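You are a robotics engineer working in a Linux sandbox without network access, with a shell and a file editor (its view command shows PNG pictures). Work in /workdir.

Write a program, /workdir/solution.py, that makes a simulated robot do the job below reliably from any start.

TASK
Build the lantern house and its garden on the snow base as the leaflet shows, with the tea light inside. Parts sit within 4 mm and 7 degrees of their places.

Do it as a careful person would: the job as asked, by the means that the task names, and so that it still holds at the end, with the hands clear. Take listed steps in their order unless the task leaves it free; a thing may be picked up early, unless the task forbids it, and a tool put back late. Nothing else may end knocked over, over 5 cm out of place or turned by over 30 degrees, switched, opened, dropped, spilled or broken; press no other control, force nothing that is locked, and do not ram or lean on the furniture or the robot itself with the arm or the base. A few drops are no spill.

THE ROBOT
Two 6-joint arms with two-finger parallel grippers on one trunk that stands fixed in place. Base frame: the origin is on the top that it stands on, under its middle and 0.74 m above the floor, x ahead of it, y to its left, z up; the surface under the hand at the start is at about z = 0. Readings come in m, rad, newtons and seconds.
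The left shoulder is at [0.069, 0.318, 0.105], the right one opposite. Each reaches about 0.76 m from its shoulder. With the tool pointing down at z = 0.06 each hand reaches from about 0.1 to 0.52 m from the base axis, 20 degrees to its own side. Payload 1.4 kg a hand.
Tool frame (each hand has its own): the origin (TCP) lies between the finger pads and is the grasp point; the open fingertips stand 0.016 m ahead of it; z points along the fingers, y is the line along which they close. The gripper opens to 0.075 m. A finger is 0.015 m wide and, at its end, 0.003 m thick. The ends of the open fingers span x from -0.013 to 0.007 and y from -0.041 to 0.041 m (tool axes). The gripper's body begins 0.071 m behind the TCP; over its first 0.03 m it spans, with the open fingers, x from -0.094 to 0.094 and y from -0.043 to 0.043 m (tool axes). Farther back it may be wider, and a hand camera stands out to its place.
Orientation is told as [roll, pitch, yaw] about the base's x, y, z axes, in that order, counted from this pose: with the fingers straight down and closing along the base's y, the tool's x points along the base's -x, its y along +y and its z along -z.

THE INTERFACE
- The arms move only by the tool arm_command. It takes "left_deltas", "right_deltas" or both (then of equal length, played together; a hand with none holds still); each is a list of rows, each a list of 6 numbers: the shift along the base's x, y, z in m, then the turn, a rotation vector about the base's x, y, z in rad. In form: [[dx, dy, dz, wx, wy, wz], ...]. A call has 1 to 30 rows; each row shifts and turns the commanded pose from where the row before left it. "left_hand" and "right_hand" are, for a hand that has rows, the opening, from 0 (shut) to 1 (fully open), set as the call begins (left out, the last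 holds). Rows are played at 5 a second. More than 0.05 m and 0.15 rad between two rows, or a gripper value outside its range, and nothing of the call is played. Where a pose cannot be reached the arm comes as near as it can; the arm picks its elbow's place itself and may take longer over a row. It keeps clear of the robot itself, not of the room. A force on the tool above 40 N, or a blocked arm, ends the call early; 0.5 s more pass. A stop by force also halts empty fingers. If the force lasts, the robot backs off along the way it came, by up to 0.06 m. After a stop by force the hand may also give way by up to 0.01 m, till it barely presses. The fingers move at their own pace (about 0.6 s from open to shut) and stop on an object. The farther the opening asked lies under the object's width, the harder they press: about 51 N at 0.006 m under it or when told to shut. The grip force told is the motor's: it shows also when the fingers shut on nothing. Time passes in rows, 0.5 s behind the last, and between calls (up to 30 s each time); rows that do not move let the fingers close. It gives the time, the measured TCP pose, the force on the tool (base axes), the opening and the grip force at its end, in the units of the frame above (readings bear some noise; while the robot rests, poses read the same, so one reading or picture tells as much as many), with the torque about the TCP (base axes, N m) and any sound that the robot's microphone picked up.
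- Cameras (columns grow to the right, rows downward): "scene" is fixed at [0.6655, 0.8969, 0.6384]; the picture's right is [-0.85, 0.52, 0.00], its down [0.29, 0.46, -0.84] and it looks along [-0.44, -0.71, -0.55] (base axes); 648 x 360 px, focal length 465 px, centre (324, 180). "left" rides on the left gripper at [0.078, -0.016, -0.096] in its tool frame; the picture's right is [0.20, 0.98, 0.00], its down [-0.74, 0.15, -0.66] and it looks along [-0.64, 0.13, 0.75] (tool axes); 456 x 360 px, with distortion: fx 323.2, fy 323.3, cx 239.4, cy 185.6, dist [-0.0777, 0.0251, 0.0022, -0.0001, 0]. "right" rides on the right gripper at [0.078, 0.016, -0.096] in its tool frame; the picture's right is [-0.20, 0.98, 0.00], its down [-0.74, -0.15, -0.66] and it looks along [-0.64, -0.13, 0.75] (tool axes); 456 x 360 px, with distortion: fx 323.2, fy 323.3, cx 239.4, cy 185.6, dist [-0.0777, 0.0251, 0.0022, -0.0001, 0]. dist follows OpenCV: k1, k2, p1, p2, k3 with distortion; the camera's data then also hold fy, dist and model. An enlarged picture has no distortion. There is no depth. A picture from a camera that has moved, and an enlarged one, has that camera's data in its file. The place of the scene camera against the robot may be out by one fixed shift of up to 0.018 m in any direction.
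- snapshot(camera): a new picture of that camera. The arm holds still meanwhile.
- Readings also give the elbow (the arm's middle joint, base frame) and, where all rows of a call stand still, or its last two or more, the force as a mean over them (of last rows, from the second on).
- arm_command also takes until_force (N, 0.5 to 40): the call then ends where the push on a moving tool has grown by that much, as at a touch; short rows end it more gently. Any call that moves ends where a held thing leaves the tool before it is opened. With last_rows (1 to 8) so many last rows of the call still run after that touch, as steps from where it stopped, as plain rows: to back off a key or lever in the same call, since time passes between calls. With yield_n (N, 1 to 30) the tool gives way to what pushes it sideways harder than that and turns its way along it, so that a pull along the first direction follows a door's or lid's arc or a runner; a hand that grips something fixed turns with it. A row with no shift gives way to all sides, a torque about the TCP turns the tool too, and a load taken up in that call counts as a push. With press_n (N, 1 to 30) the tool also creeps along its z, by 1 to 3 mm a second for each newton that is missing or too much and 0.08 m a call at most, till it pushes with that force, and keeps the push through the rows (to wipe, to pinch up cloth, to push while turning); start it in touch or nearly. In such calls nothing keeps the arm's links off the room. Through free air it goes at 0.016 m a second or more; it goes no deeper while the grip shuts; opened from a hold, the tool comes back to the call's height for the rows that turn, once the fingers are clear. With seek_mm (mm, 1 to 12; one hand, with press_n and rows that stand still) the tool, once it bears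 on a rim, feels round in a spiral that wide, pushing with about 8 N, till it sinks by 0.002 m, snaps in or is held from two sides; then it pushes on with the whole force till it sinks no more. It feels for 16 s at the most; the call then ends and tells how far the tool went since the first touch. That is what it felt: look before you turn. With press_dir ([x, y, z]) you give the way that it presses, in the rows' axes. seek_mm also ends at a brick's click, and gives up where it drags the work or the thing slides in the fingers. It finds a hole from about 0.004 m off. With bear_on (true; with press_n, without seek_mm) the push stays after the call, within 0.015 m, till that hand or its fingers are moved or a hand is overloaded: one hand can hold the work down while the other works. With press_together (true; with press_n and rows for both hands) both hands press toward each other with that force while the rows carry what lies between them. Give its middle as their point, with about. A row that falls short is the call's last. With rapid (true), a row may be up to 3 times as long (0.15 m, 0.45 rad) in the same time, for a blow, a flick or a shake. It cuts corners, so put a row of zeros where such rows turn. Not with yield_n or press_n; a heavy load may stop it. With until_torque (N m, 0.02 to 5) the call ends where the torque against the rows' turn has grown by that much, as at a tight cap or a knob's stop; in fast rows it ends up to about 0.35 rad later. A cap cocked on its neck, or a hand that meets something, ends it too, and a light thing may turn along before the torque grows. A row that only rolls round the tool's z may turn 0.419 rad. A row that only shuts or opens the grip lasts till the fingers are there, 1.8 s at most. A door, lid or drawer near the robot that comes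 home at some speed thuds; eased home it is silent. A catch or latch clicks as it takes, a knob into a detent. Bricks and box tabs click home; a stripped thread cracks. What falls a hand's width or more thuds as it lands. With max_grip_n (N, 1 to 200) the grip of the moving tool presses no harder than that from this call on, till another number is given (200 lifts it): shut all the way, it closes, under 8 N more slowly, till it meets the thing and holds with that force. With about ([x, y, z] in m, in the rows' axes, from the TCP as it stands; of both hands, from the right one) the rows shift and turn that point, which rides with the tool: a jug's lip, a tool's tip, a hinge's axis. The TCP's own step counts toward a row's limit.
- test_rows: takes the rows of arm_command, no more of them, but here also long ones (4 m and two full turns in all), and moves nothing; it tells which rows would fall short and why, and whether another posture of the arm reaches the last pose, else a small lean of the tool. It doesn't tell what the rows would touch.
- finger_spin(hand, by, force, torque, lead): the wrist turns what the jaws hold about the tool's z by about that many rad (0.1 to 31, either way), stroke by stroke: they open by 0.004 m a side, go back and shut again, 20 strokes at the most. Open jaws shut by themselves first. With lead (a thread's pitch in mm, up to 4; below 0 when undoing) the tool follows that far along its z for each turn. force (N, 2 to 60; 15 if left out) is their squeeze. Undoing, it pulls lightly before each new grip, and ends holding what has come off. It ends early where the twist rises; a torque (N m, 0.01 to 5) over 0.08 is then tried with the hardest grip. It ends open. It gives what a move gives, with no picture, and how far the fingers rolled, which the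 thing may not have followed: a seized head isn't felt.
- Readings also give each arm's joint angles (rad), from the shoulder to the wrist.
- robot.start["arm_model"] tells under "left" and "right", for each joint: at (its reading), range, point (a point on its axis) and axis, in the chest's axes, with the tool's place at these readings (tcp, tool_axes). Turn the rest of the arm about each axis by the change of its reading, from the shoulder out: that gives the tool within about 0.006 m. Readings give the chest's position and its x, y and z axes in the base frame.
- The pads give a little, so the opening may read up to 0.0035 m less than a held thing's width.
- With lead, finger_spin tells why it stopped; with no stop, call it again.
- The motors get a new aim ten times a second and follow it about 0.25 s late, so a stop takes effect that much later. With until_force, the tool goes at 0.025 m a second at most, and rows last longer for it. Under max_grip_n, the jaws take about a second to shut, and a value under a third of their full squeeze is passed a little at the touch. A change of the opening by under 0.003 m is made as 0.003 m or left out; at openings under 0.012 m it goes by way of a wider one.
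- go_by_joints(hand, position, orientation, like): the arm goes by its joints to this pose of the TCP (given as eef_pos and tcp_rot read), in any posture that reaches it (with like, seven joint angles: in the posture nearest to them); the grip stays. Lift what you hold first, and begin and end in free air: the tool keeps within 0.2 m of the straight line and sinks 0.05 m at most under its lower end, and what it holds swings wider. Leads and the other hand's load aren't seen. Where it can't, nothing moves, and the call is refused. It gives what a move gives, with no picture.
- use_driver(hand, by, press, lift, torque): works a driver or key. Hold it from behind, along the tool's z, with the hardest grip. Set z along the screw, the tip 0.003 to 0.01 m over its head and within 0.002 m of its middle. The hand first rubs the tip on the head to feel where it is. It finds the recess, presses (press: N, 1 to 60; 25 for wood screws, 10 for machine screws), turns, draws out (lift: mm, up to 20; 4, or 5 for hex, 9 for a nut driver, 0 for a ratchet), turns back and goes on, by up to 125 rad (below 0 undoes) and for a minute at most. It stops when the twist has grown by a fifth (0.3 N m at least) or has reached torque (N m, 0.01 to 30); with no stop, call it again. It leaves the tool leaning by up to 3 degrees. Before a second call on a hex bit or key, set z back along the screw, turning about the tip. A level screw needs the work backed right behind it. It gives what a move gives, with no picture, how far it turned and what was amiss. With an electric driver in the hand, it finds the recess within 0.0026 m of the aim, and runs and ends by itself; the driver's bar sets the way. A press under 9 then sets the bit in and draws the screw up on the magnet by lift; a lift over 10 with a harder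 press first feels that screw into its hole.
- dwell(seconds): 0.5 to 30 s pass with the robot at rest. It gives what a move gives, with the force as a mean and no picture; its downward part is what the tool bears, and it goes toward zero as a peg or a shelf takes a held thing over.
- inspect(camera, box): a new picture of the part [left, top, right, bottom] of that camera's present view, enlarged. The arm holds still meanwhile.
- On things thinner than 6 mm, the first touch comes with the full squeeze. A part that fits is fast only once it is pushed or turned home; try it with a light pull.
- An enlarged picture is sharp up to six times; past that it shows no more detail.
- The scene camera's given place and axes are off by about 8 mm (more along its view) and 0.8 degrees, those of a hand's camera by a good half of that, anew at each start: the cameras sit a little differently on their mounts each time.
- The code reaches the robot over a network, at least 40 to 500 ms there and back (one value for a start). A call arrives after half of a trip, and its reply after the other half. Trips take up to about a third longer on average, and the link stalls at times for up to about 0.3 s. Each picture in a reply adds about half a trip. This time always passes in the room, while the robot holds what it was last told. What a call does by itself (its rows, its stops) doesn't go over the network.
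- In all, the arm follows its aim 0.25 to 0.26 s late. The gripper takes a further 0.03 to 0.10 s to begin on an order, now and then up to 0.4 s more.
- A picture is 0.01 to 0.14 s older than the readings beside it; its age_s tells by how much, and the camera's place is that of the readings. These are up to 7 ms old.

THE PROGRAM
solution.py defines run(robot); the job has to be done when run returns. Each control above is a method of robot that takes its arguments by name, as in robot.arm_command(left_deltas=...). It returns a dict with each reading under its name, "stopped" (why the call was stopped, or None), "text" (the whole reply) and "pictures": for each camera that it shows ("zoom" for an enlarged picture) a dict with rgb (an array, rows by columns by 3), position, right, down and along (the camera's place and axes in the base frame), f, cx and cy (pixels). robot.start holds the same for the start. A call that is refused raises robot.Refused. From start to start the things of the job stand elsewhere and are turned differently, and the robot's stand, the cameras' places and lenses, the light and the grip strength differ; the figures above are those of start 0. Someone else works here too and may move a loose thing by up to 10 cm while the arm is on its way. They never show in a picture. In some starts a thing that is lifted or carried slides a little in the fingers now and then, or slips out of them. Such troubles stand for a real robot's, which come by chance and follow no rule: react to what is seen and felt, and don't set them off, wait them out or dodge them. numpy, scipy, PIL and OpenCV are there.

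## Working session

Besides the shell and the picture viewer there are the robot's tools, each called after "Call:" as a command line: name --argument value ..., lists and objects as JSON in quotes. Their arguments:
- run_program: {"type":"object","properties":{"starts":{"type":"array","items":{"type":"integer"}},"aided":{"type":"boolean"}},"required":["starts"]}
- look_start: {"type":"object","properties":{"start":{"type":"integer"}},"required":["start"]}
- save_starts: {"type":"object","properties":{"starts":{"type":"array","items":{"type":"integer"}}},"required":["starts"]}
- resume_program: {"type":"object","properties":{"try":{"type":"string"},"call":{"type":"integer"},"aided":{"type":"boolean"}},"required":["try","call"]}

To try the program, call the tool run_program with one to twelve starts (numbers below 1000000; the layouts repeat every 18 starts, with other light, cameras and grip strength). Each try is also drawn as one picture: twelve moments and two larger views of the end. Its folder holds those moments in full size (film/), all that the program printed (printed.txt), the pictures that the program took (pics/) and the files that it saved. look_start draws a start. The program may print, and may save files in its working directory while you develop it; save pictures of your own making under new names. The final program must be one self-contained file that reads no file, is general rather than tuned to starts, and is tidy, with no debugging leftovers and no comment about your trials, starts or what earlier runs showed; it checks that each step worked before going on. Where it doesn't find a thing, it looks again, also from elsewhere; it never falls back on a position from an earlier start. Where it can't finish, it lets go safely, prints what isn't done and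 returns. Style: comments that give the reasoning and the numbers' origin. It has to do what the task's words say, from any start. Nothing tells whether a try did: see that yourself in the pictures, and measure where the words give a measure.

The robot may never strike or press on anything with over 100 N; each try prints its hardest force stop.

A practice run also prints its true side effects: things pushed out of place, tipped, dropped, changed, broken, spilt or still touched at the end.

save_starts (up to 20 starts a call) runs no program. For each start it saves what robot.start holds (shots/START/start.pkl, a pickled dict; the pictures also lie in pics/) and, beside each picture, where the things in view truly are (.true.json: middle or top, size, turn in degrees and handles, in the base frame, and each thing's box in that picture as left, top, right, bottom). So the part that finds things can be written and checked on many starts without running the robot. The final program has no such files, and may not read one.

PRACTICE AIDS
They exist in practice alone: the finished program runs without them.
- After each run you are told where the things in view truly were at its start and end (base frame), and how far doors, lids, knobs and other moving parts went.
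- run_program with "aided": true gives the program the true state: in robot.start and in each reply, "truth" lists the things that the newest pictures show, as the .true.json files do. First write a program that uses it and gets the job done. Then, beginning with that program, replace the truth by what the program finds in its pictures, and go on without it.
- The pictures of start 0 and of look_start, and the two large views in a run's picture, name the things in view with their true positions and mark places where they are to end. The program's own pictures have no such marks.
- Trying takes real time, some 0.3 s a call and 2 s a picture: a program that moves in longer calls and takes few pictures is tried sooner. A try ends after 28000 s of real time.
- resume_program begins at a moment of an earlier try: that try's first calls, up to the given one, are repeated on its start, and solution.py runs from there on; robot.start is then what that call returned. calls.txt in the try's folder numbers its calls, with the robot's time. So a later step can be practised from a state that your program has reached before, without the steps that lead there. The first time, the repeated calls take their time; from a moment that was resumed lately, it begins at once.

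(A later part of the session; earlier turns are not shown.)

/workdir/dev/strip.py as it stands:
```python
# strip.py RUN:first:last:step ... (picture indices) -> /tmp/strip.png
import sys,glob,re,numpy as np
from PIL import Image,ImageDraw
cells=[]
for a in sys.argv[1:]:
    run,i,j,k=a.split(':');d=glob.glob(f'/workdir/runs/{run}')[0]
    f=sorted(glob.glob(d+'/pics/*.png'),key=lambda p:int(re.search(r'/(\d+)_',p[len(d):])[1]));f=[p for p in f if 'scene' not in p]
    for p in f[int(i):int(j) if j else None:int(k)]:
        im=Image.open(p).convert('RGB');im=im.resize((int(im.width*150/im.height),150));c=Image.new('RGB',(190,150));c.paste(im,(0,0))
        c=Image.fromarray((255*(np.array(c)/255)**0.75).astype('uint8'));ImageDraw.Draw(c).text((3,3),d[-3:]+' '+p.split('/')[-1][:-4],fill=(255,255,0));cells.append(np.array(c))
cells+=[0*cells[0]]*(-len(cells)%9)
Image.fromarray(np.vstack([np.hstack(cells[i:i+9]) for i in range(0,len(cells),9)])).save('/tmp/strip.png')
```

View /tmp/ends.png

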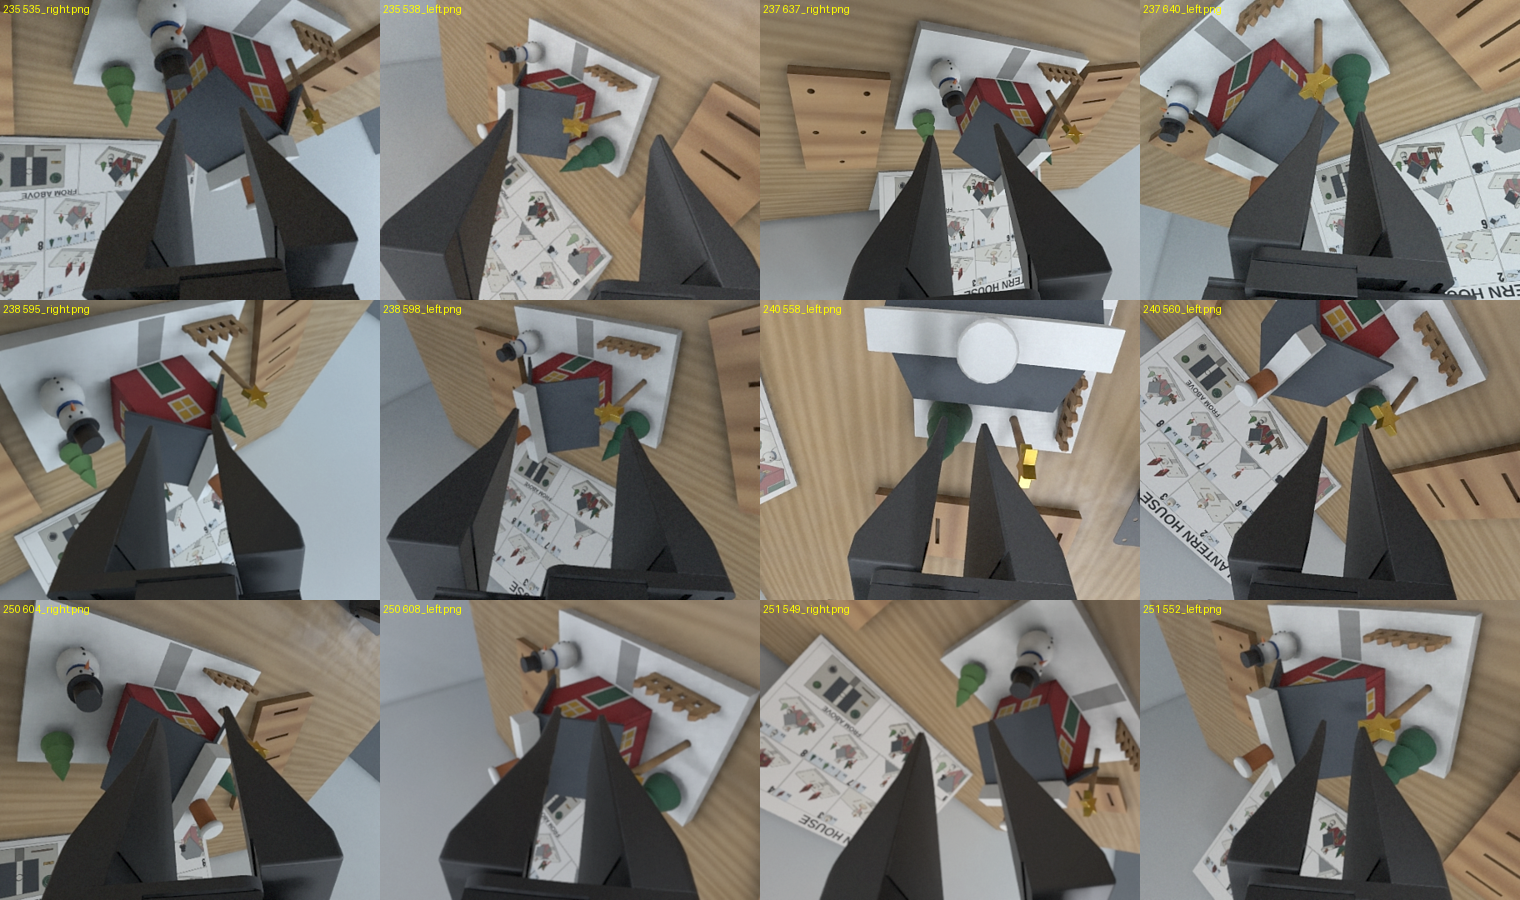

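View /tmp/inside.png

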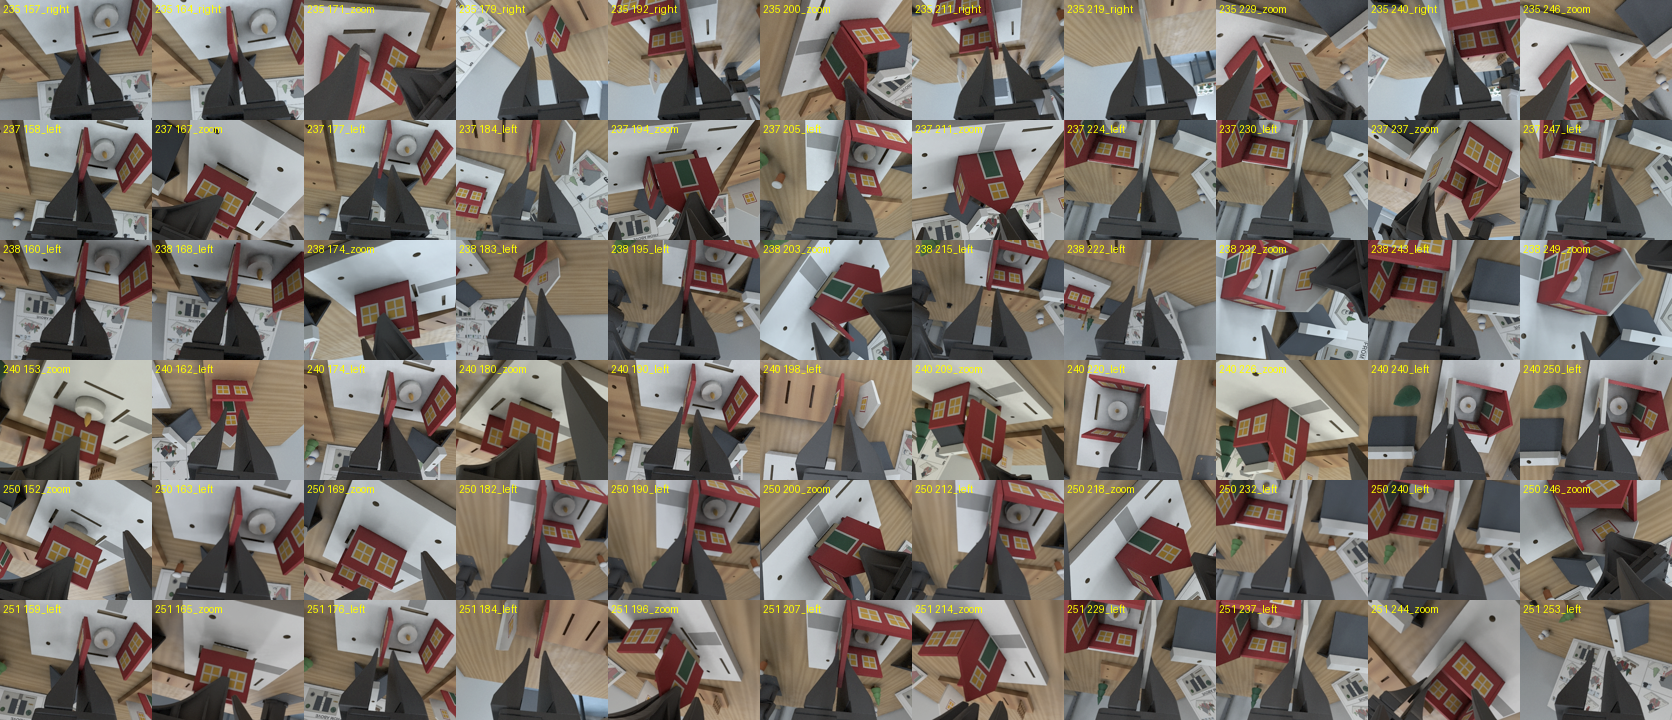

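```bash
cd /workdir && python dev/strip.py '055_start205:-36:-18:1' '057_start238:108:126:1'
```

```text
(no output)
```

View /tmp/strip.png

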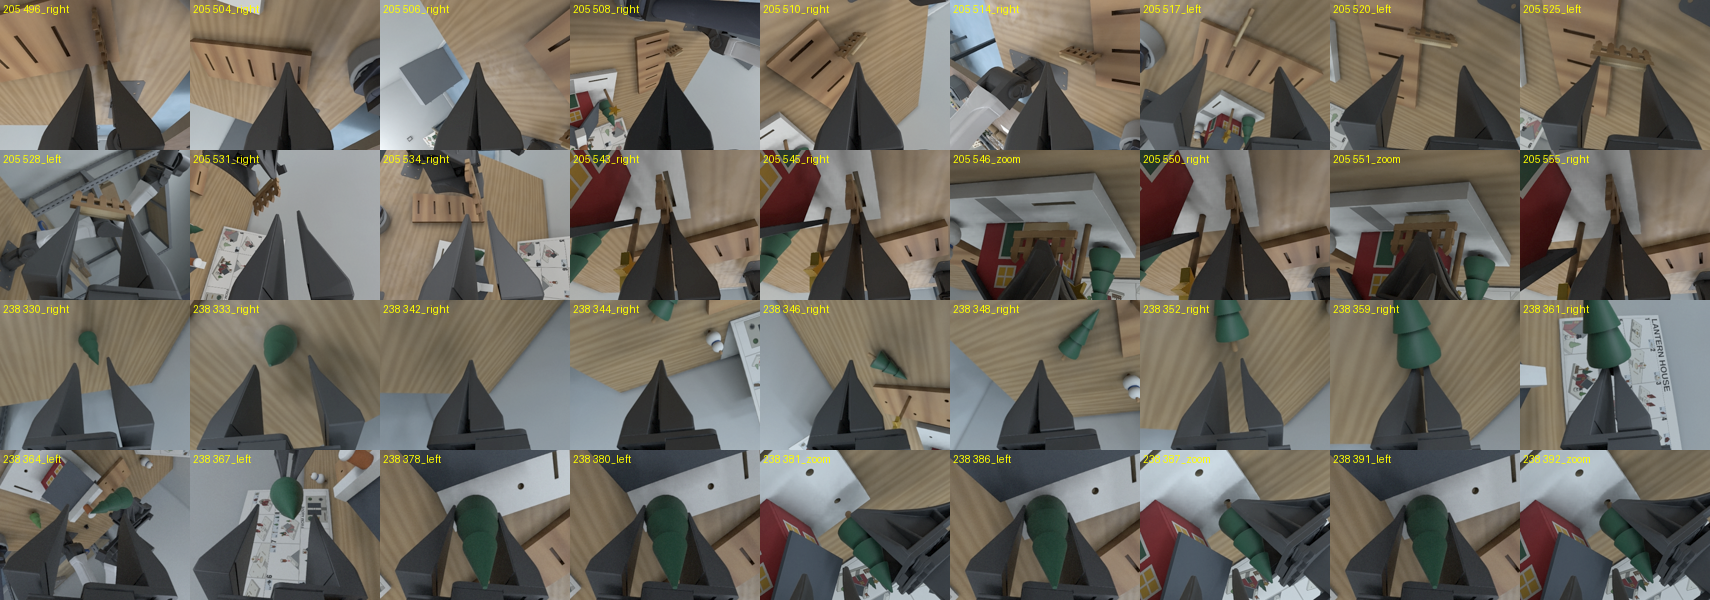

